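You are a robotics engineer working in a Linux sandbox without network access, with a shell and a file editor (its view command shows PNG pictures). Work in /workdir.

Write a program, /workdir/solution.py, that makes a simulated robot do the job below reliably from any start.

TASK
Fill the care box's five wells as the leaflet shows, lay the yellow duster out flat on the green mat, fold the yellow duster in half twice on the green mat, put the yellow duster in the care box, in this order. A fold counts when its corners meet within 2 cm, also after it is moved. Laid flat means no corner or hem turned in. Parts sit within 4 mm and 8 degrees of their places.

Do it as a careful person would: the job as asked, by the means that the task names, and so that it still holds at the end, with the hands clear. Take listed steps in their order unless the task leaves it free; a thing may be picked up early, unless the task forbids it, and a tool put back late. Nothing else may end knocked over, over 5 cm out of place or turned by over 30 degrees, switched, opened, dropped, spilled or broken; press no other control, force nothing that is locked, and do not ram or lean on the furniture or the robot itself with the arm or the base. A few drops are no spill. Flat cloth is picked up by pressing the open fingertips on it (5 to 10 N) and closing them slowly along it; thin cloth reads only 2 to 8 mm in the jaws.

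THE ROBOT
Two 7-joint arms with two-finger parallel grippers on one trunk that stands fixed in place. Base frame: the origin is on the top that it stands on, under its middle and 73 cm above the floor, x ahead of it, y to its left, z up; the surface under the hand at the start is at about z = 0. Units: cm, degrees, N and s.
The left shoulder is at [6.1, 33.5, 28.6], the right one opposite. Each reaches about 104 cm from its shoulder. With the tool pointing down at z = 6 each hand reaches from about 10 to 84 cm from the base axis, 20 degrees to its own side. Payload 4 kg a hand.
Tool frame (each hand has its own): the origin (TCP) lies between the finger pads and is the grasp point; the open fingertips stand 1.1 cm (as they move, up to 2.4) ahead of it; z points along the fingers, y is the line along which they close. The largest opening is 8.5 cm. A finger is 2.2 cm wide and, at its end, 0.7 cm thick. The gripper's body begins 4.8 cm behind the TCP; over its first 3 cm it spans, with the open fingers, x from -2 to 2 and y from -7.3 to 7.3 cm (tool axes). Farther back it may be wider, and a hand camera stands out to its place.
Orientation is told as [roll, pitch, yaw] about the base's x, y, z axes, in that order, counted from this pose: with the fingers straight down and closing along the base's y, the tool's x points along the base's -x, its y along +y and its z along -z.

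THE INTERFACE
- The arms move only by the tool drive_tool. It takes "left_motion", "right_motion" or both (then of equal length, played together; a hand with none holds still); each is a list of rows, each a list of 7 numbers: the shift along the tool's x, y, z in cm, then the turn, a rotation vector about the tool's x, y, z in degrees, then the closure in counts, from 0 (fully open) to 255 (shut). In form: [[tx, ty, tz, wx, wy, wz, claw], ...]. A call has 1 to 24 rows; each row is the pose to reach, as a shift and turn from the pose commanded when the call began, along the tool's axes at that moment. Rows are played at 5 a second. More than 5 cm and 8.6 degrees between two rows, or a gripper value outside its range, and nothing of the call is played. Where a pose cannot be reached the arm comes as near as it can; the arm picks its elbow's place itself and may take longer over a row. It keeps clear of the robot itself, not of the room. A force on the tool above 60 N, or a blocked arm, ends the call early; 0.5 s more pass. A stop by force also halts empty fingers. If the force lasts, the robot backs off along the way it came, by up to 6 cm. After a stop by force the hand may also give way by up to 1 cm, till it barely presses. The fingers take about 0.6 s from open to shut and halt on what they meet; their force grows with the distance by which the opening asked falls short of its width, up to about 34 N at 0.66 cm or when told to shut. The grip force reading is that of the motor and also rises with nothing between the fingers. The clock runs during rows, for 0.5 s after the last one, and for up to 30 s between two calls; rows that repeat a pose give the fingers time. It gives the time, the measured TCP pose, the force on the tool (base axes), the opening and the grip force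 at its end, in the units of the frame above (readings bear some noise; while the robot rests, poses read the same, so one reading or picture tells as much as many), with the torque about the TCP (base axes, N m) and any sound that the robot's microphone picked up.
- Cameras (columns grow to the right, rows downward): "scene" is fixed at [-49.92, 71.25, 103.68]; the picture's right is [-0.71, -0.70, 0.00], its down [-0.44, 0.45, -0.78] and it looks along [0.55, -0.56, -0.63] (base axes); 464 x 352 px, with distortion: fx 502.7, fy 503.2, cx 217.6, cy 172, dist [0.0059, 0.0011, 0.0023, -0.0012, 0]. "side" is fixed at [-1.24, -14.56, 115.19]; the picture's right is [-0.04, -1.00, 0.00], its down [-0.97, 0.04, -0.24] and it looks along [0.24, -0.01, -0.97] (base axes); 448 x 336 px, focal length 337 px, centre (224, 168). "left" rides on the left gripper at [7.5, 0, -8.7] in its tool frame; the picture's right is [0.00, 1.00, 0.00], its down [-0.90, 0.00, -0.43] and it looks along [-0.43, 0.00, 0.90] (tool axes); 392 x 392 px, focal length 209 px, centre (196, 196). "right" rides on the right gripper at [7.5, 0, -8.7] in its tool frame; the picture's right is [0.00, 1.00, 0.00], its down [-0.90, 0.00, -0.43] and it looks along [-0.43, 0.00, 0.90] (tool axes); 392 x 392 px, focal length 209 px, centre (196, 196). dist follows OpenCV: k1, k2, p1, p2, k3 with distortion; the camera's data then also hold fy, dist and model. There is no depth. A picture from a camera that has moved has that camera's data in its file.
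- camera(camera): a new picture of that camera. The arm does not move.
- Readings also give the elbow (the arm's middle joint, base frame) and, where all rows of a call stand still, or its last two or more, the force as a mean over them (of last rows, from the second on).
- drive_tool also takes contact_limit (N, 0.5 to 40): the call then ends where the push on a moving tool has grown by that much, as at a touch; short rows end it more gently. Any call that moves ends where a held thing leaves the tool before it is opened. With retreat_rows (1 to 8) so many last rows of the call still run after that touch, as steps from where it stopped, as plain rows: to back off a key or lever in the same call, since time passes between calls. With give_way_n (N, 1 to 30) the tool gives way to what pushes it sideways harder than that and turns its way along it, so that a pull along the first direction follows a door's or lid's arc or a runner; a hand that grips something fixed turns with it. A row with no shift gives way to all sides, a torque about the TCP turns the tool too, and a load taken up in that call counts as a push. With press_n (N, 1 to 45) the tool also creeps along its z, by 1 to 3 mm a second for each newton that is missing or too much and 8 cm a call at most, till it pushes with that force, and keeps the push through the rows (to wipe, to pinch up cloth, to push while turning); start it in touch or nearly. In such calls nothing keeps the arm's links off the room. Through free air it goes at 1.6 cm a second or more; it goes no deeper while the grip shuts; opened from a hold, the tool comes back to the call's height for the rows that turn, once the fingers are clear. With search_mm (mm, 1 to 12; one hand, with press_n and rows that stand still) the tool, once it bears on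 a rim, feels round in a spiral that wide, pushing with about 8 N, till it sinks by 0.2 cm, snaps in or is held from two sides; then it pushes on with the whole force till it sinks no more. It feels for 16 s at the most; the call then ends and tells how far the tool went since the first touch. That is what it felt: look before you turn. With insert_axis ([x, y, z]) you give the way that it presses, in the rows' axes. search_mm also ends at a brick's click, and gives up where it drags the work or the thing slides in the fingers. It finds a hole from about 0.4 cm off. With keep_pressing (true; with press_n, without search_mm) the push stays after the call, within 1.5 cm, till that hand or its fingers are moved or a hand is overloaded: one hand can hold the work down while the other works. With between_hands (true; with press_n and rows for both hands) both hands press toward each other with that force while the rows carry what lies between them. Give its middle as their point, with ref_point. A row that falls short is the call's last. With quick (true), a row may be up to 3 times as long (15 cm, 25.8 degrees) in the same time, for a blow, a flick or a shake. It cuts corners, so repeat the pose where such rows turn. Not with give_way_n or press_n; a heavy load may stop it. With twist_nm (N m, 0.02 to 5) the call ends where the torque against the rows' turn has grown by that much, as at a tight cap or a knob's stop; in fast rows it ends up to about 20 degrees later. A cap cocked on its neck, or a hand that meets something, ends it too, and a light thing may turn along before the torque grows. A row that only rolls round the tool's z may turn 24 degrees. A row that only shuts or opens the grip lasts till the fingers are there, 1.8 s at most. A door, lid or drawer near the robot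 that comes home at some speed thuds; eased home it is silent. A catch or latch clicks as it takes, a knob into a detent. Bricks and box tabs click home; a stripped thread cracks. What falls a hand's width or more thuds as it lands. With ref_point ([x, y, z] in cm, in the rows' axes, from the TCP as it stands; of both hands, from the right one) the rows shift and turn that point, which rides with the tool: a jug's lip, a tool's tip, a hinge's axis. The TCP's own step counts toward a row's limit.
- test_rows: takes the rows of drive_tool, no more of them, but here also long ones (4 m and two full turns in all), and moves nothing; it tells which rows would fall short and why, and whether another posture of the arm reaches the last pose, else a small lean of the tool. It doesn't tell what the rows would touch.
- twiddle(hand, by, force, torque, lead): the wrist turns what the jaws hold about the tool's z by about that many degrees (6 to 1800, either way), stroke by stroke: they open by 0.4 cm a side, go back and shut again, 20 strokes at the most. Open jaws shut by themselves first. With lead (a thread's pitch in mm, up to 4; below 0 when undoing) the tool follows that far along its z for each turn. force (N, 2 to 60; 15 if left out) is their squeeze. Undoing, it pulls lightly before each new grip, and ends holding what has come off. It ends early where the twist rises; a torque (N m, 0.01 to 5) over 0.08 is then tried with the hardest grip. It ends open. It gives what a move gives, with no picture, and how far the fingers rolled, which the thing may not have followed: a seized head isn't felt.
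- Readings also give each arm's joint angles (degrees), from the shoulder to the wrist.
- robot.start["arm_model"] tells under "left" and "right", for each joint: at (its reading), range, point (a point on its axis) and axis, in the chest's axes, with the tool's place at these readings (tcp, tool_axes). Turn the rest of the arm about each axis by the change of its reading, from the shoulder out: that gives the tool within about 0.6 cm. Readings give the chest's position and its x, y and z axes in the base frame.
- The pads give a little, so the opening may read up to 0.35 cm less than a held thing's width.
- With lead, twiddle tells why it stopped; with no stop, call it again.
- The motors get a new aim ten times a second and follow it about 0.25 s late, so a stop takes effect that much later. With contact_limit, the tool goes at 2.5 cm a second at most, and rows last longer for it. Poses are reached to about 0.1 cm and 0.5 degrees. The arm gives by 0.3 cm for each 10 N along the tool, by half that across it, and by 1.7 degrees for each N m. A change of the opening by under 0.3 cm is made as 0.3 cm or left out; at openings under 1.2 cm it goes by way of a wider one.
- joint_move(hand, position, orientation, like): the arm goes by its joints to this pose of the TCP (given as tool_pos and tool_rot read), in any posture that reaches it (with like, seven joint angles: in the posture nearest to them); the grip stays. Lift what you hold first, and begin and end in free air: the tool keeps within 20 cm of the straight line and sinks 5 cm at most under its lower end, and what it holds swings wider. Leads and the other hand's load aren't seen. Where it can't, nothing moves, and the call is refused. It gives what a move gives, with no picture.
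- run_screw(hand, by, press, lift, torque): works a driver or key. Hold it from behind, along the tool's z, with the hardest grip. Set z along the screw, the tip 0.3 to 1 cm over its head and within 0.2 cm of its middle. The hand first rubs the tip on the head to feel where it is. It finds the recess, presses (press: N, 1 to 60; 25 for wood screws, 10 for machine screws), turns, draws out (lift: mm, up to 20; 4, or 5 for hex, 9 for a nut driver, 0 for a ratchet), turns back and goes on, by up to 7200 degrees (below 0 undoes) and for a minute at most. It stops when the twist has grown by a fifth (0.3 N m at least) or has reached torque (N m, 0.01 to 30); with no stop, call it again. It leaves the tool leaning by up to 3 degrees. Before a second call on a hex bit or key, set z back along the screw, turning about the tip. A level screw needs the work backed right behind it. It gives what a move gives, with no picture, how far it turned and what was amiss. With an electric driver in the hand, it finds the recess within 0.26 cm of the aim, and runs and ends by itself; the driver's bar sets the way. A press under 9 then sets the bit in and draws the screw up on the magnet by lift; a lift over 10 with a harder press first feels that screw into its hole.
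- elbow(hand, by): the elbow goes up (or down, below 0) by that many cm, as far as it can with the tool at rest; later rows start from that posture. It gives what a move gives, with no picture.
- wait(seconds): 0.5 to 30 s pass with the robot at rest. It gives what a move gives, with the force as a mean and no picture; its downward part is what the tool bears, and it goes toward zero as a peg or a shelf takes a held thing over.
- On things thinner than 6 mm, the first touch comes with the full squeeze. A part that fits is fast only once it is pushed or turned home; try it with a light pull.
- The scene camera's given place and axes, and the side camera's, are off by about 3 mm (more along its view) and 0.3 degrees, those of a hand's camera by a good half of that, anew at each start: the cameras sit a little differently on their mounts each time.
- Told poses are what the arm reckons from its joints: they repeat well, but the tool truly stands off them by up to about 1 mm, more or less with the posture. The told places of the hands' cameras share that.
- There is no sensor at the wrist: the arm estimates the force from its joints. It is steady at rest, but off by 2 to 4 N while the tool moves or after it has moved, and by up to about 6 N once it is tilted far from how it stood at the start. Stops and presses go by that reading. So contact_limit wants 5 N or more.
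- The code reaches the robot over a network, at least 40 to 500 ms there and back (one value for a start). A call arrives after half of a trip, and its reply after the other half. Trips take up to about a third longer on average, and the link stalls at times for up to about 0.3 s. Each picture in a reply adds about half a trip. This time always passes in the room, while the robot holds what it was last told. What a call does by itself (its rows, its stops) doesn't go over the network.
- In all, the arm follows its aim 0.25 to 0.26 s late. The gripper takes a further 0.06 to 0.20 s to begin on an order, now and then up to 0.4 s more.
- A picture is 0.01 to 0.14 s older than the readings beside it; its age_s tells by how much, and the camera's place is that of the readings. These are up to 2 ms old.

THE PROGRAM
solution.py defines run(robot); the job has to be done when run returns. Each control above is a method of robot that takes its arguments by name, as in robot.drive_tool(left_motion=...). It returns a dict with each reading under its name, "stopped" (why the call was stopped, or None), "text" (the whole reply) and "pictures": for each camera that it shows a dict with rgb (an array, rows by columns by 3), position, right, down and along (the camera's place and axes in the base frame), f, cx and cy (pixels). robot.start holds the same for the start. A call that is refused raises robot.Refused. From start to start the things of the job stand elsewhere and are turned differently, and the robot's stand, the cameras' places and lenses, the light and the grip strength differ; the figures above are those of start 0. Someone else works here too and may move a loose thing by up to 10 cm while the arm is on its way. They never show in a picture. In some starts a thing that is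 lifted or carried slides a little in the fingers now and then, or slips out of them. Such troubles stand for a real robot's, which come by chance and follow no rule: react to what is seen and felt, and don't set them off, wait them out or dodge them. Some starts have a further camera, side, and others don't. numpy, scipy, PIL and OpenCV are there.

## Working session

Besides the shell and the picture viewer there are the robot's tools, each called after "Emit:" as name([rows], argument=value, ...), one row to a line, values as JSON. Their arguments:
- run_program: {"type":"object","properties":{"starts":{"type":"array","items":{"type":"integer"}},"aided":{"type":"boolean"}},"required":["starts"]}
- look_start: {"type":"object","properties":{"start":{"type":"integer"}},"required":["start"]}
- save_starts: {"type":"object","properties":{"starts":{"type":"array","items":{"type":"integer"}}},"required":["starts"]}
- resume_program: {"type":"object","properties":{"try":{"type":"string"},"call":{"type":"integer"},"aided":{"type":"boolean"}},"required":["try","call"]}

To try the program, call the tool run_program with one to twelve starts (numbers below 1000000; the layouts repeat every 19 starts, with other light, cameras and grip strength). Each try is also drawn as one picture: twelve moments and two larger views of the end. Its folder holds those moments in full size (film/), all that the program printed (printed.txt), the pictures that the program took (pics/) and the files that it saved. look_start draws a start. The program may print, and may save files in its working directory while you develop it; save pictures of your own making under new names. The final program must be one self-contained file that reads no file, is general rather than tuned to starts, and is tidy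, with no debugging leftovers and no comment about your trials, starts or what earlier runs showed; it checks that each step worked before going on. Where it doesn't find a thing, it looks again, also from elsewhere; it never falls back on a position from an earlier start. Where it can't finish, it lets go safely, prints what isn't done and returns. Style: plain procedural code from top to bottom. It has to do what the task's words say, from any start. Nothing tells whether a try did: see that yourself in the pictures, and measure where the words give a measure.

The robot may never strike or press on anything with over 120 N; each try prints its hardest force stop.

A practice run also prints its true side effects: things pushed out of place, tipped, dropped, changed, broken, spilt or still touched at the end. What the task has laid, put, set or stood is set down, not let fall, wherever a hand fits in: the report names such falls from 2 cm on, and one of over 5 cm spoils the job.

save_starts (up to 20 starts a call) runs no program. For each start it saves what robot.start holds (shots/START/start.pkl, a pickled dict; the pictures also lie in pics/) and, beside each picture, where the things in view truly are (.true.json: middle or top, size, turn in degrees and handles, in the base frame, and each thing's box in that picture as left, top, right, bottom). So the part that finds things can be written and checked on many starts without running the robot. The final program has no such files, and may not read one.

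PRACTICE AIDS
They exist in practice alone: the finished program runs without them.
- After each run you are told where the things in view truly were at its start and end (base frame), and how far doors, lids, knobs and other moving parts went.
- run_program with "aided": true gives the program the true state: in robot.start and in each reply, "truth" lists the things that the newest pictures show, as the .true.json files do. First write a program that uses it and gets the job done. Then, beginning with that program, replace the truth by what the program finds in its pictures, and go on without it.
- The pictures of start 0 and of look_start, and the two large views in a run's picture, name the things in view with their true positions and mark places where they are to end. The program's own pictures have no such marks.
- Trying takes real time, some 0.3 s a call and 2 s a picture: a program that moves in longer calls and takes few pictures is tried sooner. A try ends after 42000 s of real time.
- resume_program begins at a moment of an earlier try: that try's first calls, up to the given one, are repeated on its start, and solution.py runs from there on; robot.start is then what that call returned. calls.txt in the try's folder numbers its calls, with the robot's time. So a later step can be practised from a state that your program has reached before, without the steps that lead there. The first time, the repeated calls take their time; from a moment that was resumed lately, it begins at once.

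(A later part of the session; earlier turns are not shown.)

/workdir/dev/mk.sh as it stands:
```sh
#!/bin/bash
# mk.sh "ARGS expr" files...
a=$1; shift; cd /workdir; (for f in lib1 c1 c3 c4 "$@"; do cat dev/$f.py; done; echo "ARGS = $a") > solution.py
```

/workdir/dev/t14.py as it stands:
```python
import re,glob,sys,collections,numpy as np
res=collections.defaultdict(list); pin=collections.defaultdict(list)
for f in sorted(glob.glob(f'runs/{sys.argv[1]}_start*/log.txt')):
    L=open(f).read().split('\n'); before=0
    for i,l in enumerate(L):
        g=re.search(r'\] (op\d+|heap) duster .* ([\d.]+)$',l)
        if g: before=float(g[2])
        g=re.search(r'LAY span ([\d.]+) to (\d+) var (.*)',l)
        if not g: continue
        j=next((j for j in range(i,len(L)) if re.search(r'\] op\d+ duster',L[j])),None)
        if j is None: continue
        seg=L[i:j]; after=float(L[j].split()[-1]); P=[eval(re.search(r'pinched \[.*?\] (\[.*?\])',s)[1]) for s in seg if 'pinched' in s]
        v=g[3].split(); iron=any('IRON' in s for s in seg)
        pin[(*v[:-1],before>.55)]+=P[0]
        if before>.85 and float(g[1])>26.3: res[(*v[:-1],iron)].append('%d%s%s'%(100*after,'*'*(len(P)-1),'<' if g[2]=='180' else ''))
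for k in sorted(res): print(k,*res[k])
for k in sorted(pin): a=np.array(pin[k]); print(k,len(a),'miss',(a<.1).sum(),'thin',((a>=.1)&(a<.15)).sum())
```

Emit:
run_program(starts=[0,1,2,3,4,5,6,7,8,9,13,17], aided=true)

```text
start 0: the program ran to its end; ended at 222 s after 124 calls; force stops 0; side effects: none; picture: runs/026_start0/film.png
truly, at the start (base frame, cm): oak oil bottle middle [14.6, -15.5, 5.3], turned 42.0 degrees; beeswax jar middle [5.4, -23.9, 2.4], turned 27.0 degrees; green touch-up pot middle [17.6, -32.7, 2.8], turned -34.0 degrees; blue touch-up pot middle [14.8, -26.2, 2.8], turned -96.0 degrees; cork block middle [22.6, -16.7, 3.5], turned 106.0 degrees; yellow duster middle [39.3, 41.0, 1.8], its own corners [[46.7, 43.2, 0.1], [38.9, 39.1, 1.3], [25.6, 41.4, 0.1], [42.0, 50.7, 0.1]], 30% lying open; green mat top [39.5, 8.5, 0.2], turned -90.0 degrees; care box top [44.1, -28.5, 0.8], turned -90.0 degrees; care leaflet middle [65.4, -34.0, 13.3], turned -90.0 degrees; care box middle [41.0, -28.5, 1.8], turned -90.0 degrees
truly, at the end (base frame, cm): oak oil bottle middle [14.6, -15.5, 5.3], turned 42.0 degrees; beeswax jar middle [5.4, -23.9, 2.4], turned 27.0 degrees; green touch-up pot middle [17.6, -32.7, 2.8], turned -34.0 degrees; blue touch-up pot middle [14.8, -26.2, 2.8], turned -96.0 degrees; cork block middle [22.6, -16.7, 3.5], turned 106.0 degrees; yellow duster middle [42.5, 10.6, 0.5], its own corners [[52.3, 24.4, 0.3], [56.0, -6.2, 0.3], [25.3, -2.9, 0.3], [31.0, 24.3, 0.3]], 87% lying open; green mat top [39.5, 8.5, 0.2], turned -90.0 degrees; care box top [44.1, -28.5, 0.8], turned -90.0 degrees; care box middle [41.0, -28.5, 1.8], turned -90.0 degrees; care leaflet middle [65.4, -34.0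, 13.3], turned -90.0 degrees
FAILED fold 1

start 1: the program ran to its end; ended at 487 s after 216 calls; force stops 0; side effects: none; picture: runs/026_start1/film.png
truly, at the start (base frame, cm): oak oil bottle middle [6.6, -23.9, 5.3], turned -45.0 degrees; beeswax jar middle [13.6, -23.2, 2.4], turned -16.0 degrees; green touch-up pot middle [10.3, -12.3, 2.8], turned -127.0 degrees; blue touch-up pot middle [21.2, -28.5, 2.8], turned -79.0 degrees; cork block middle [22.1, -17.3, 3.5], turned -139.0 degrees; yellow duster middle [32.5, 42.0, 1.8], its own corners [[41.5, 45.8, 0.1], [32.3, 39.0, 0.1], [19.2, 40.4, 0.1], [35.4, 51.7, 0.1]], 33% lying open; green mat top [39.5, 13.5, 0.2], turned -90.0 degrees; care box top [44.1, -23.5, 0.8], turned -90.0 degrees; care box middle [41.0, -23.5, 1.8], turned -90.0 degrees; care leaflet middle [65.4, -29.0, 13.3], turned -90.0 degrees
truly, at the end (base frame, cm): oak oil bottle middle [6.6, -23.9, 5.3], turned -45.0 degrees; beeswax jar middle [13.6, -23.2, 2.4], turned -16.0 degrees; green touch-up pot middle [10.3, -12.3, 2.8], turned -127.0 degrees; blue touch-up pot middle [21.2, -28.5, 2.8], turned -79.0 degrees; cork block middle [22.1, -17.3, 3.5], turned -139.0 degrees; yellow duster middle [44.3, -24.1, 1.3], its own corners [[37.5, -15.7, 1.1], [38.4, -17.0, 1.6], [36.5, -16.5, 1.2], [38.0, -15.8, 1.0]], 25% lying open; green mat top [39.5, 13.5, 0.2], turned -90.0 degrees; care box top [44.1, -23.5, 0.8], turned -90.0 degrees; care box middle [41.0, -23.5, 1.8], turned -90.0 degrees; care leaflet middle [65.4, -29.0, 13.3], turned -90.0 degrees

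start 2: the program ran to its end; ended at 413 s after 191 calls; force stops 0; side effects: none; picture: runs/026_start2/film.png
truly, at the start (base frame, cm): oak oil bottle middle [4.2, -15.2, 5.3], turned 3.0 degrees; beeswax jar middle [20.5, -6.7, 2.4], turned -96.0 degrees; green touch-up pot middle [11.3, 6.7, 2.8], turned -121.0 degrees; blue touch-up pot middle [10.2, -4.6, 2.8], turned 34.0 degrees; cork block middle [19.7, -15.2, 3.5], turned -5.0 degrees; yellow duster middle [36.1, 59.7, 1.5], its own corners [[44.3, 60.2, 0.1], [35.4, 55.1, 0.1], [23.4, 60.8, 0.1], [39.6, 67.0, -4.5]], 32% lying open; green mat top [39.5, 23.5, 0.2], turned -90.0 degrees; care box top [44.1, -13.5, 0.8], turned -90.0 degrees; care box middle [41.0, -13.5, 1.8], turned -90.0 degrees; care leaflet middle [65.4, -19.0, 13.3], turned -90.0 degrees
truly, at the end (base frame, cm): oak oil bottle middle [4.2, -15.2, 5.3], turned 3.0 degrees; beeswax jar middle [20.5, -6.7, 2.4], turned -96.0 degrees; green touch-up pot middle [11.3, 6.7, 2.8], turned -121.0 degrees; blue touch-up pot middle [10.2, -4.6, 2.8], turned 34.0 degrees; cork block middle [19.7, -15.2, 3.5], turned -5.0 degrees; yellow duster middle [43.9, 20.2, 0.5], its own corners [[36.4, 36.0, 0.7], [36.3, 4.3, 0.9], [37.1, 4.3, 0.3], [36.8, 35.8, 0.4]], 52% lying open; green mat top [39.5, 23.5, 0.2], turned -90.0 degrees; care box top [44.1, -13.5, 0.8], turned -90.0 degrees; care box middle [41.0, -13.5, 1.8], turned -90.0 degrees; care leaflet middle [65.4, -19.0, 13.3], turned -90.0 degrees
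FAILED fold 2

start 3: the program ran to its end; ended at 320 s after 153 calls; force stops 0; side effects: none; picture: runs/026_start3/film.png
truly, at the start (base frame, cm): oak oil bottle middle [14.6, -27.8, 5.3], turned -8.0 degrees; beeswax jar middle [27.3, -42.5, 2.4], turned 67.0 degrees; green touch-up pot middle [13.8, 6.9, 2.8], turned -33.0 degrees; blue touch-up pot middle [17.2, -8.5, 2.8], turned 113.0 degrees; cork block middle [16.9, -20.5, 3.5], turned -62.0 degrees; yellow duster middle [32.2, 60.8, 1.7], its own corners [[40.7, 66.2, 0.1], [33.2, 57.6, 0.2], [18.7, 56.3, 0.1], [33.5, 67.2, -4.9]], 30% lying open; green mat top [39.5, 23.5, 0.2], turned -90.0 degrees; care box top [44.1, -13.5, 0.8], turned -90.0 degrees; care box middle [41.0, -13.5, 1.8], turned -90.0 degrees; care leaflet middle [65.4, -19.0, 13.3], turned -90.0 degrees
truly, at the end (base frame, cm): oak oil bottle middle [14.6, -27.8, 5.3], turned -8.0 degrees; beeswax jar middle [27.3, -42.5, 2.4], turned 67.0 degrees; green touch-up pot middle [13.8, 6.9, 2.8], turned -33.0 degrees; blue touch-up pot middle [17.2, -8.5, 2.8], turned 113.0 degrees; cork block middle [16.9, -20.5, 3.5], turned -62.0 degrees; yellow duster middle [44.1, 20.5, 0.5], its own corners [[36.9, 36.4, 0.8], [37.0, 4.9, 0.3], [36.4, 4.4, 0.4], [36.5, 35.8, 1.2]], 52% lying open; green mat top [39.5, 23.5, 0.2], turned -90.0 degrees; care box top [44.1, -13.5, 0.8], turned -90.0 degrees; care box middle [41.0, -13.5, 1.8], turned -90.0 degrees; care leaflet middle [65.4, -19.0, 13.3], turned -90.0 degrees
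FAILED fold 2

start 4: the program ran to its end; ended at 431 s after 196 calls; force stops 0; side effects: none; picture: runs/026_start4/film.png
truly, at the start (base frame, cm): oak oil bottle middle [8.3, -6.4, 5.3], turned -131.0 degrees; beeswax jar middle [24.4, -23.1, 2.4], turned 80.0 degrees; green touch-up pot middle [20.0, 1.1, 2.8], turned -134.0 degrees; blue touch-up pot middle [14.3, -14.5, 2.8], turned -64.0 degrees; cork block middle [8.1, 13.3, 3.5], turned -71.0 degrees; yellow duster middle [31.9, 61.7, 1.8], its own corners [[38.9, 64.1, 0.1], [30.9, 62.0, 0.1], [19.3, 60.1, 0.1], [34.8, 71.3, 0.1]], 30% lying open; green mat top [39.5, 33.5, 0.2], turned -90.0 degrees; care box top [44.1, -3.5, 0.8], turned -90.0 degrees; care box middle [41.0, -3.5, 1.8], turned -90.0 degrees; care leaflet middle [65.4, -9.0, 13.3], turned -90.0 degrees
truly, at the end (base frame, cm): oak oil bottle middle [8.3, -6.4, 5.3], turned -131.0 degrees; beeswax jar middle [24.4, -23.1, 2.4], turned 80.0 degrees; green touch-up pot middle [20.0, 1.1, 2.8], turned -134.0 degrees; blue touch-up pot middle [14.3, -14.5, 2.8], turned -64.0 degrees; cork block middle [8.1, 13.3, 3.5], turned -71.0 degrees; yellow duster middle [44.1, 31.0, 0.5], its own corners [[36.4, 46.2, 0.5], [36.4, 15.1, 0.5], [37.0, 15.0, 0.4], [37.1, 46.8, 0.3]], 50% lying open; green mat top [39.5, 33.5, 0.2], turned -90.0 degrees; care box top [44.1, -3.5, 0.8], turned -90.0 degrees; care box middle [41.0, -3.5, 1.8], turned -90.0 degrees; care leaflet middle [65.4, -9.0, 13.3], turned -90.0 degrees
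FAILED fold 2

start 5: the program ran to its end; ended at 526 s after 220 calls; force stops 0; side effects: none; picture: runs/026_start5/film.png
truly, at the start (base frame, cm): oak oil bottle middle [23.9, -24.1, 5.3], turned 55.0 degrees; beeswax jar middle [20.0, 6.2, 2.4], turned -49.0 degrees; green touch-up pot middle [22.3, -9.0, 2.8], turned 164.0 degrees; blue touch-up pot middle [11.6, -13.8, 2.8], turned 58.0 degrees; cork block middle [15.7, -24.3, 3.5], turned -144.0 degrees; yellow duster middle [37.6, 67.8, 1.8], its own corners [[46.4, 68.7, 0.1], [36.5, 67.8, 0.3], [23.8, 70.0, 0.1], [43.3, 73.4, 0.1]], 29% lying open; green mat top [39.5, 33.5, 0.2], turned -90.0 degrees; care box top [44.1, -3.5, 0.8], turned -90.0 degrees; care box middle [41.0, -3.5, 1.8], turned -90.0 degrees; care leaflet middle [65.4, -9.0, 13.3], turned -90.0 degrees
truly, at the end (base frame, cm): oak oil bottle middle [23.9, -24.1, 5.3], turned 55.0 degrees; beeswax jar middle [20.0, 6.2, 2.4], turned -49.0 degrees; green touch-up pot middle [22.3, -9.0, 2.8], turned 164.0 degrees; blue touch-up pot middle [11.6, -13.8, 2.8], turned 58.0 degrees; cork block middle [15.7, -24.3, 3.5], turned -144.0 degrees; yellow duster middle [43.7, 30.5, 0.5], its own corners [[36.1, 14.6, 0.3], [36.2, 45.9, 0.3], [36.8, 46.7, 0.3], [36.6, 15.0, 0.3]], 50% lying open; green mat top [39.5, 33.5, 0.2], turned -90.0 degrees; care box top [44.1, -3.5, 0.8], turned -90.0 degrees; care box middle [41.0, -3.5, 1.8], turned -90.0 degrees; care leaflet middle [65.4, -9.0, 13.3], turned -90.0 degrees
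FAILED fold 2

start 6: the program ran to its end; ended at 565 s after 215 calls; force stops 0; side effects: none; picture: runs/026_start6/film.png
truly, at the start (base frame, cm): oak oil bottle middle [22.8, -27.4, 5.3], turned -136.0 degrees; beeswax jar middle [5.6, -11.6, 2.4], turned 79.0 degrees; green touch-up pot middle [1.1, -20.2, 2.8], turned 138.0 degrees; blue touch-up pot middle [39.3, -42.7, 2.8], turned 47.0 degrees; cork block middle [9.5, 2.5, 3.5], turned -35.0 degrees; yellow duster middle [27.6, 51.5, 1.4], its own corners [[35.0, 56.0, 0.1], [27.0, 50.6, 0.4], [15.2, 47.2, 0.1], [29.0, 56.9, -5.9]], 30% lying open; green mat top [39.5, 13.5, 0.2], turned -90.0 degrees; care box top [44.1, -23.5, 0.8], turned -90.0 degrees; care box middle [41.0, -23.5, 1.8], turned -90.0 degrees; care leaflet middle [65.4, -29.0, 13.3], turned -90.0 degrees
truly, at the end (base frame, cm): oak oil bottle middle [22.8, -27.4, 5.3], turned -136.0 degrees; beeswax jar middle [5.6, -11.6, 2.4], turned 79.0 degrees; green touch-up pot middle [1.1, -20.2, 2.8], turned 138.0 degrees; blue touch-up pot middle [39.3, -42.7, 2.8], turned 47.0 degrees; cork block middle [9.5, 2.5, 3.5], turned -35.0 degrees; yellow duster middle [43.8, 10.2, 0.4], its own corners [[38.2, -5.5, 0.5], [35.8, -6.2, 0.3], [34.9, 25.3, 0.7], [38.0, 26.1, 0.3]], 56% lying open; green mat top [39.5, 13.5, 0.2], turned -90.0 degrees; care box top [44.1, -23.5, 0.8], turned -90.0 degrees; care box middle [41.0, -23.5, 1.8], turned -90.0 degrees; care leaflet middle [65.4, -29.0, 13.3], turned -90.0 degrees
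FAILED fold 2

start 7: the program ran to its end; ended at 426 s after 204 calls; force stops 0; side effects: none; picture: runs/026_start7/film.png
truly, at the start (base frame, cm): oak oil bottle middle [13.2, -15.5, 5.3], turned -144.0 degrees; beeswax jar middle [20.5, -39.7, 2.4], turned -94.0 degrees; green touch-up pot middle [22.1, -25.7, 2.8], turned -173.0 degrees; blue touch-up pot middle [19.7, -11.7, 2.8], turned 8.0 degrees; cork block middle [36.1, -39.4, 3.5], turned -93.0 degrees; yellow duster middle [33.1, 50.7, 1.7], its own corners [[40.7, 51.5, 0.1], [32.2, 49.3, 1.0], [19.3, 51.5, 0.1], [38.0, 54.9, 1.2]], 27% lying open; green mat top [39.5, 13.5, 0.2], turned -90.0 degrees; care box top [44.1, -23.5, 0.8], turned -90.0 degrees; care box middle [41.0, -23.5, 1.8], turned -90.0 degrees; care leaflet middle [65.4, -29.0, 13.3], turned -90.0 degrees
truly, at the end (base frame, cm): oak oil bottle middle [13.2, -15.5, 5.3], turned -144.0 degrees; beeswax jar middle [20.5, -39.7, 2.4], turned -94.0 degrees; green touch-up pot middle [22.1, -25.7, 2.8], turned -173.0 degrees; blue touch-up pot middle [19.7, -11.7, 2.8], turned 8.0 degrees; cork block middle [36.1, -39.4, 3.5], turned -93.0 degrees; yellow duster middle [43.9, 10.7, 0.6], its own corners [[38.3, 27.3, 0.7], [37.3, -3.3, 1.0], [37.2, -5.8, 0.5], [35.0, 25.1, 1.1]], 51% lying open; green mat top [39.5, 13.5, 0.2], turned -90.0 degrees; care box top [44.1, -23.5, 0.8], turned -90.0 degrees; care box middle [41.0, -23.5, 1.8], turned -90.0 degrees; care leaflet middle [65.4, -29.0, 13.3], turned -90.0 degrees
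FAILED fold 2

start 8: the program ran to its end; ended at 508 s after 213 calls; force stops 0; side effects: none; picture: runs/026_start8/film.png
truly, at the start (base frame, cm): oak oil bottle middle [6.7, -11.4, 5.3], turned -142.0 degrees; beeswax jar middle [21.1, -8.2, 2.4], turned 174.0 degrees; green touch-up pot middle [37.5, -34.0, 2.8], turned 168.0 degrees; blue touch-up pot middle [7.4, -18.3, 2.8], turned 38.0 degrees; cork block middle [9.6, 3.9, 3.5], turned -55.0 degrees; yellow duster middle [31.6, 59.4, 1.8], its own corners [[38.8, 63.4, 0.1], [32.6, 56.1, 0.1], [20.1, 58.3, 0.1], [35.5, 66.8, -3.7]], 30% lying open; green mat top [39.5, 23.5, 0.2], turned -90.0 degrees; care box top [44.1, -13.5, 0.8], turned -90.0 degrees; care box middle [41.0, -13.5, 1.8], turned -90.0 degrees; care leaflet middle [65.4, -19.0, 13.3], turned -90.0 degrees
truly, at the end (base frame, cm): oak oil bottle middle [6.7, -11.4, 5.3], turned -142.0 degrees; beeswax jar middle [21.1, -8.2, 2.4], turned 174.0 degrees; green touch-up pot middle [37.5, -34.0, 2.8], turned 168.0 degrees; blue touch-up pot middle [7.4, -18.3, 2.8], turned 38.0 degrees; cork block middle [9.6, 3.9, 3.5], turned -55.0 degrees; yellow duster middle [44.1, 20.0, 0.5], its own corners [[36.7, 35.5, 0.4], [37.0, 35.5, 0.3], [37.2, 4.4, 0.7], [36.8, 4.1, 0.7]], 51% lying open; green mat top [39.5, 23.5, 0.2], turned -90.0 degrees; care box top [44.1, -13.5, 0.8], turned -90.0 degrees; care box middle [41.0, -13.5, 1.8], turned -90.0 degrees; care leaflet middle [65.4, -19.0, 13.3], turned -90.0 degrees
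FAILED fold 2

start 9: the program ran to its end; ended at 455 s after 214 calls; force stops 0; side effects: none; picture: runs/026_start9/film.png
truly, at the start (base frame, cm): oak oil bottle middle [6.3, -22.3, 5.3], turned -80.0 degrees; beeswax jar middle [11.0, -4.2, 2.4], turned -41.0 degrees; green touch-up pot middle [10.7, 20.4, 2.8], turned -115.0 degrees; blue touch-up pot middle [14.9, -25.3, 2.8], turned 19.0 degrees; cork block middle [10.5, 5.3, 3.5], turned -165.0 degrees; yellow duster middle [27.6, 65.2, 1.4], its own corners [[35.3, 69.5, 0.1], [26.4, 64.6, 0.1], [16.4, 64.1, 0.1], [29.7, 72.5, -4.5]], 32% lying open; green mat top [34.5, 28.5, 0.2], turned -90.0 degrees; care box top [39.1, -8.5, 0.8], turned -90.0 degrees; care box middle [36.0, -8.5, 1.8], turned -90.0 degrees; care leaflet middle [60.4, -14.0, 13.3], turned -90.0 degrees
truly, at the end (base frame, cm): oak oil bottle middle [6.3, -22.3, 5.3], turned -80.0 degrees; beeswax jar middle [11.0, -4.2, 2.4], turned -41.0 degrees; green touch-up pot middle [10.7, 20.4, 2.8], turned -115.0 degrees; blue touch-up pot middle [14.9, -25.3, 2.8], turned 19.0 degrees; cork block middle [10.5, 5.3, 3.5], turned -165.0 degrees; yellow duster middle [38.9, 26.0, 0.5], its own corners [[31.7, 9.9, 0.7], [32.9, 11.1, 1.3], [31.9, 41.7, 0.3], [31.9, 40.1, 1.3]], 50% lying open; green mat top [34.5, 28.5, 0.2], turned -90.0 degrees; care box top [39.1, -8.5, 0.8], turned -90.0 degrees; care box middle [36.0, -8.5, 1.8], turned -90.0 degrees; care leaflet middle [60.4, -14.0, 13.3], turned -90.0 degrees
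FAILED fold 2

start 13: the program ran to its end; ended at 484 s after 212 calls; force stops 0; side effects: none; picture: runs/026_start13/film.png
truly, at the start (base frame, cm): oak oil bottle middle [35.3, -44.0, 5.3], turned -168.0 degrees; beeswax jar middle [4.9, -15.7, 2.4], turned -130.0 degrees; green touch-up pot middle [17.3, -11.8, 2.8], turned 87.0 degrees; blue touch-up pot middle [0.1, -23.7, 2.8], turned 130.0 degrees; cork block middle [17.7, -23.7, 3.5], turned 18.0 degrees; yellow duster middle [29.3, 51.0, 1.7], its own corners [[36.3, 57.5, 0.1], [29.7, 48.1, 0.1], [17.6, 46.9, 0.1], [28.9, 61.1, 0.1]], 31% lying open; green mat top [34.5, 18.5, 0.2], turned -90.0 degrees; care box top [39.1, -18.5, 0.8], turned -90.0 degrees; care leaflet middle [60.4, -24.0, 13.3], turned -90.0 degrees; care box middle [36.0, -18.5, 1.8], turned -90.0 degrees
truly, at the end (base frame, cm): oak oil bottle middle [35.3, -44.0, 5.3], turned -168.0 degrees; beeswax jar middle [4.9, -15.7, 2.4], turned -130.0 degrees; green touch-up pot middle [17.3, -11.8, 2.8], turned 87.0 degrees; blue touch-up pot middle [0.1, -23.7, 2.8], turned 130.0 degrees; cork block middle [17.7, -23.7, 3.5], turned 18.0 degrees; yellow duster middle [39.0, 15.9, 0.5], its own corners [[32.2, 0.1, 1.2], [33.3, 1.5, 1.9], [32.2, 31.2, 0.3], [31.9, 30.9, 0.3]], 50% lying open; green mat top [34.5, 18.5, 0.2], turned -90.0 degrees; care box top [39.1, -18.5, 0.8], turned -90.0 degrees; care box middle [36.0, -18.5, 1.8], turned -90.0 degrees; care leaflet middle [60.4, -24.0, 13.3], turned -90.0 degrees
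FAILED fold 2

start 17: the program ran to its end; ended at 363 s after 163 calls; force stops 0; side effects: none; picture: runs/026_start17/film.png
truly, at the start (base frame, cm): oak oil bottle middle [7.0, -8.1, 5.3], turned 6.0 degrees; beeswax jar middle [22.0, -36.8, 2.4], turned -178.0 degrees; green touch-up pot middle [0.6, -24.5, 2.8], turned -6.0 degrees; blue touch-up pot middle [11.0, 6.1, 2.8], turned 116.0 degrees; cork block middle [18.5, -16.0, 3.5], turned -6.0 degrees; yellow duster middle [31.4, 52.7, 1.6], its own corners [[38.8, 55.0, 0.1], [31.0, 49.7, 0.1], [16.8, 51.7, 0.1], [34.5, 62.8, -0.2]], 31% lying open; green mat top [39.5, 18.5, 0.2], turned -90.0 degrees; care box top [44.1, -18.5, 0.8], turned -90.0 degrees; care box middle [41.0, -18.5, 1.8], turned -90.0 degrees; care leaflet middle [65.4, -24.0, 13.3], turned -90.0 degrees
truly, at the end (base frame, cm): oak oil bottle middle [7.0, -8.1, 5.3], turned 6.0 degrees; beeswax jar middle [22.0, -36.8, 2.4], turned -178.0 degrees; green touch-up pot middle [0.6, -24.5, 2.8], turned -6.0 degrees; blue touch-up pot middle [11.0, 6.1, 2.8], turned 116.0 degrees; cork block middle [18.5, -16.0, 3.5], turned -6.0 degrees; yellow duster middle [44.1, -18.8, 1.4], its own corners [[35.9, -11.2, 1.7], [37.5, -12.5, 1.8], [36.3, -11.5, 0.9], [38.9, -12.6, 1.2]], 26% lying open; green mat top [39.5, 18.5, 0.2], turned -90.0 degrees; care box top [44.1, -18.5, 0.8], turned -90.0 degrees; care box middle [41.0, -18.5, 1.8], turned -90.0 degrees; care leaflet middle [65.4, -24.0, 13.3], turned -90.0 degrees
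```

```bash
cd /workdir; python3 dev/t14.py 026; grep -hE "TEST" runs/026_start*/log.txt | sed -E 's/.*TEST (\w+) hand would fall short: row ([0-9]+)[^(]*\(row [0-9]+: ([^;]*);.*/\1 \2 \3/' | sort | uniq -c | sort -rn | head -20; grep -E "RESULT (f.ld|stow)|KEY" runs/026_start*/log.txt | sed -E 's/runs.026_start([0-9]+).log.txt:\[[^]]*\]/\1/; s/, 3[0-9].*//; s/\(array.*//' | awk '{if($2=="KEY")printf "\n"; printf "%s | ",$0}'; echo; grep -c LAG runs/026_start*/log.txt | cut -d: -f2 | tr '\n' ' '; python3 dev/t8.py 'runs/026_start[0-6]' op,smooth 0.62 20; cp v/a.png v/b.png;  python3 dev/t8.py 'runs/026_start[7-9]+runs/026_start1?' op,smooth 0.62 20
```

```text
('-0.1', '0', '0', 'False', False) 96< 96
('-0.1', '0', '0', 'False', True) 91 100< 91< 96 92 97 96 98 95 93
('-0.1', '0', '0', 'True', True) 94 97<
('-0.1', '25', '0', 'False', False) 98
('-0.1', '25', '0', 'False', True) 98< 98< 98< 92
('0.3', '0', '1.2', 'True', True) 98* 100< 92 90< 91<
('0.3', '25', '0', 'False', False) 91<
('0.3', '25', '0', 'False', True) 98< 100 87* 96 87< 97< 89< 97 99<
('0.3', '25', '0', 'True', False) 96
('0.3', '25', '0', 'True', True) 100 98< 97< 94<
('-0.1', '0', '0', 'False', True) 26 miss 0 thin 0
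('-0.1', '0', '0', 'True', True) 4 miss 0 thin 0
('-0.1', '25', '0', 'False', True) 14 miss 0 thin 0
('0.3', '0', '0', 'False', False) 64 miss 1 thin 1
('0.3', '0', '0', 'False', True) 6 miss 0 thin 0
('0.3', '0', '1.2', 'True', True) 10 miss 1 thin 0
('0.3', '25', '0', 'False', True) 24 miss 1 thin 0
('0.3', '25', '0', 'True', True) 10 miss 0 thin 0
      8 right 9 joint 7 at its end (1 is at the shoulder)
      7 right 14 joint 5, 7 at its end (1 is at the shoulder)
      6 right 2 joint 5, 7 at its end (1 is at the shoulder)
      4 right 9 the arm would meet the robot's body
      3 right 9 joint 6, 7 at its end (1 is at the shoulder)
      3 right 10 joint 7 at its end (1 is at the shoulder)
      2 right 3 joint 5, 7 at its end (1 is at the shoulder)
      2 right 10 the arm would meet the robot's body
      2 left 17 the arm would meet the other arm

0 KEY 27 True (3.8, 25)  | 0 RESULT fold1 [21.3, 27.8 | 
1 KEY 27 True (3, 18)  | 1 RESULT fold1 [0.2, 0.4 | 1 RESULT fold2 [0.8, 1.1, 1.2, 1.8, 1.8, 2.1] | 1 RESULT stow [0.5, 1.3, 1.4, 1.7, 1.7, 2.0] | 
13 KEY 27 True (4.6, 18)  | 13 RESULT fold1 [0.4, 1.9, 29.5, 29.8 | 13 RESULT fold2 [0.4, 1.9, 29.5, 29.8 | 
17 KEY 23 True (3.8, 25)  | 17 RESULT fold1 [1.3, 2.9, 29.6 | 17 RESULT fold2 [1.1, 1.2, 1.6, 2.8, 3.1, 3.4] | 17 RESULT stow [0.9, 1.5, 1.8, 2.1, 2.8, 3.3] | 
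2 KEY 27 True (3, 18)  | 2 RESULT fold1 [0.5, 1.0 | 2 RESULT fold2 [0.5, 1.0 | 
3 KEY 23 False (3, 18)  | 3 RESULT fold1 [0.8, 0.8 | 3 RESULT fold2 [0.8, 0.8 | 
4 KEY 23 True (3, 18)  | 4 RESULT fold1 [0.6, 0.9 | 4 RESULT fold2 [0.6, 0.9 | 
5 KEY 23 False (3, 18)  | 5 RESULT fold1 [0.6, 1.0 | 5 RESULT fold2 [0.6, 1.0 | 
6 KEY 23 False (3, 18)  | 6 RESULT fold1 [2.5, 3.2 | 6 RESULT fold2 [2.5, 3.2 | 
7 KEY 27 False (3, 18)  | 7 RESULT fold1 [2.6, 4.0, 28.5 | 7 RESULT fold2 [2.6, 4.0, 28.5 | 
8 KEY 23 True (3, 18)  | 8 RESULT fold1 [0.3, 0.5 | 8 RESULT fold2 [0.3, 0.5 | 
9 KEY 23 True (3.8, 25)  | 9 RESULT fold1 [1.8, 1.9, 29.0 | 9 RESULT fold2 [1.8, 1.9, 29.0 | 
1 7 7 7 0 2 2 7 5 2 4 9 
```

View /workdir/v/b.png

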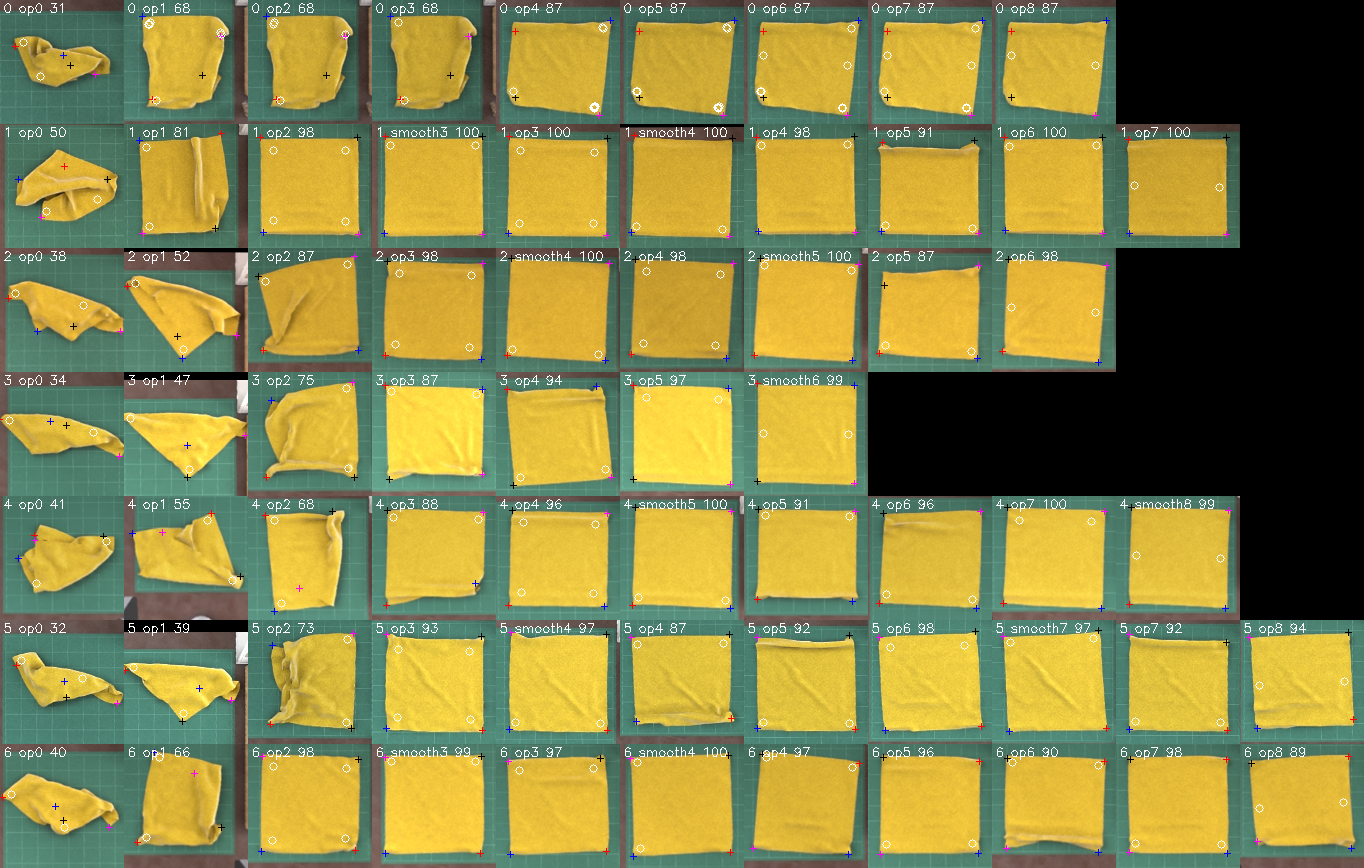

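View /workdir/v/a.png

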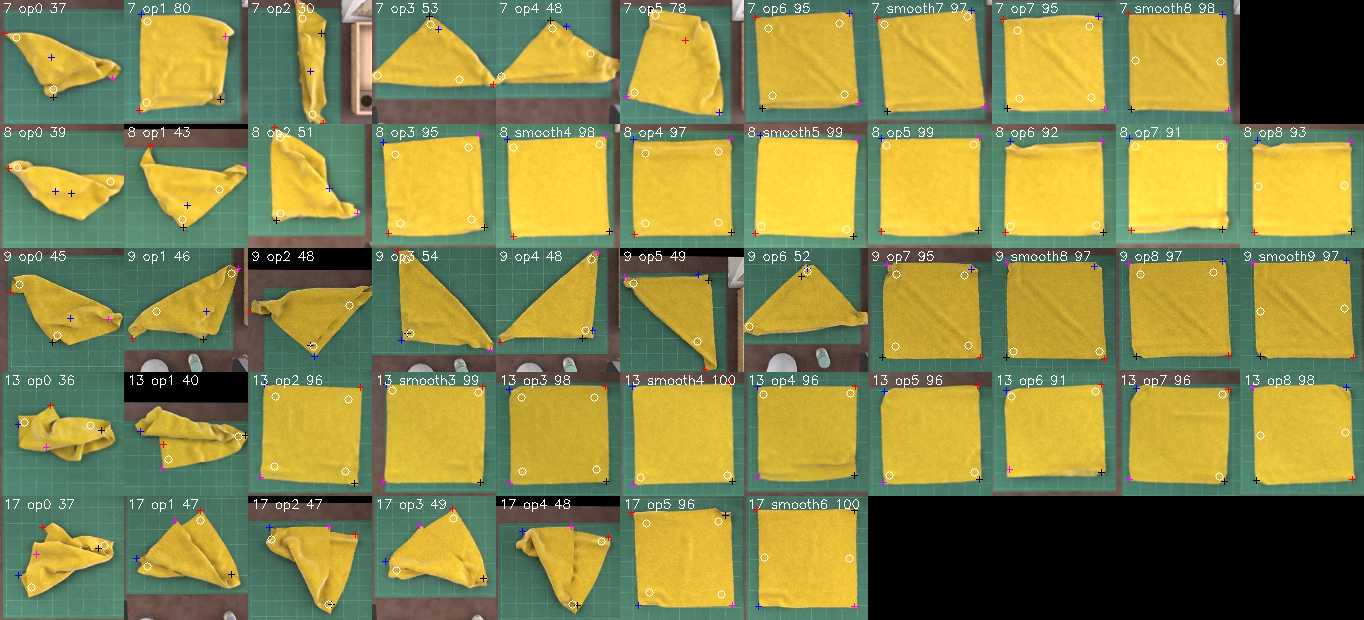

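```bash
cd /workdir; ls; ls s dev runs | head -120; wc -l s/*.py; cat mk.sh
```

```text
__pycache__
dev
mk.sh
pics
runs
s
s_old
shots
solution.py
start0
v
dev:
c1.py
c2.py
c3.py
c4.py
c5.py
cloth_v1.py
cloth_v2.py
crop.py
data.py
e1.py
e10.py
e11.py
e12.py
e13.py
e2.py
e3.py
e4.py
e5.py
e6.py
e7.py
e8.py
e9.py
fv.py
kin.py
lib0.py
lib1.py
mk.sh
mock.py
mock2.py
mock3.py
mock4.py
mont.py
pm.py
stats.pkl
stats.py
stats2.py
t1.py
t10.py
t11.py
t12.py
t13.py
t14.py
t15.py
t2.py
t3.py
t4.py
t5.py
t6.py
t7.py
t8.py
t9.py

runs:
002_start0
003_start0
004_start0
004_start1
004_start5
005_start0
005_start1
005_start13
005_start2
005_start5
005_start9
006_start0
006_start1
006_start11
006_start13
006_start17
006_start2
006_start3
006_start4
006_start5
006_start6
006_start7
006_start9
007_start7
008_start7
009_start7
010_start7
011_start7
012_start0
012_start1
012_start11
012_start13
012_start17
012_start2
012_start3
012_start4
012_start5
012_start6
012_start8
012_start9
013_start3
014_start3
015_start3
016_start3
017_start3
018_start3
019_start3
020_start0
020_start1
020_start10
020_start11
020_start13
020_start15
020_start17
020_start18
020_start3
020_start6
020_start7
020_start9
021_start0
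021_start1
021_start10
021_start11
021_start12
021_start13
021_start14
  562 s/cloth.py
   33 s/debug.py
  176 s/models.py
  305 s/motion.py
  494 s/parts.py
  109 s/places.py
   83 s/vision.py
   88 s/x1.py
    7 s/x2.py
   26 s/x3.py
 1883 total
#!/bin/bash
cd /workdir; (cat s/motion.py s/debug.py; for f in "$@"; do cat s/$f.py; done) > solution.py
```

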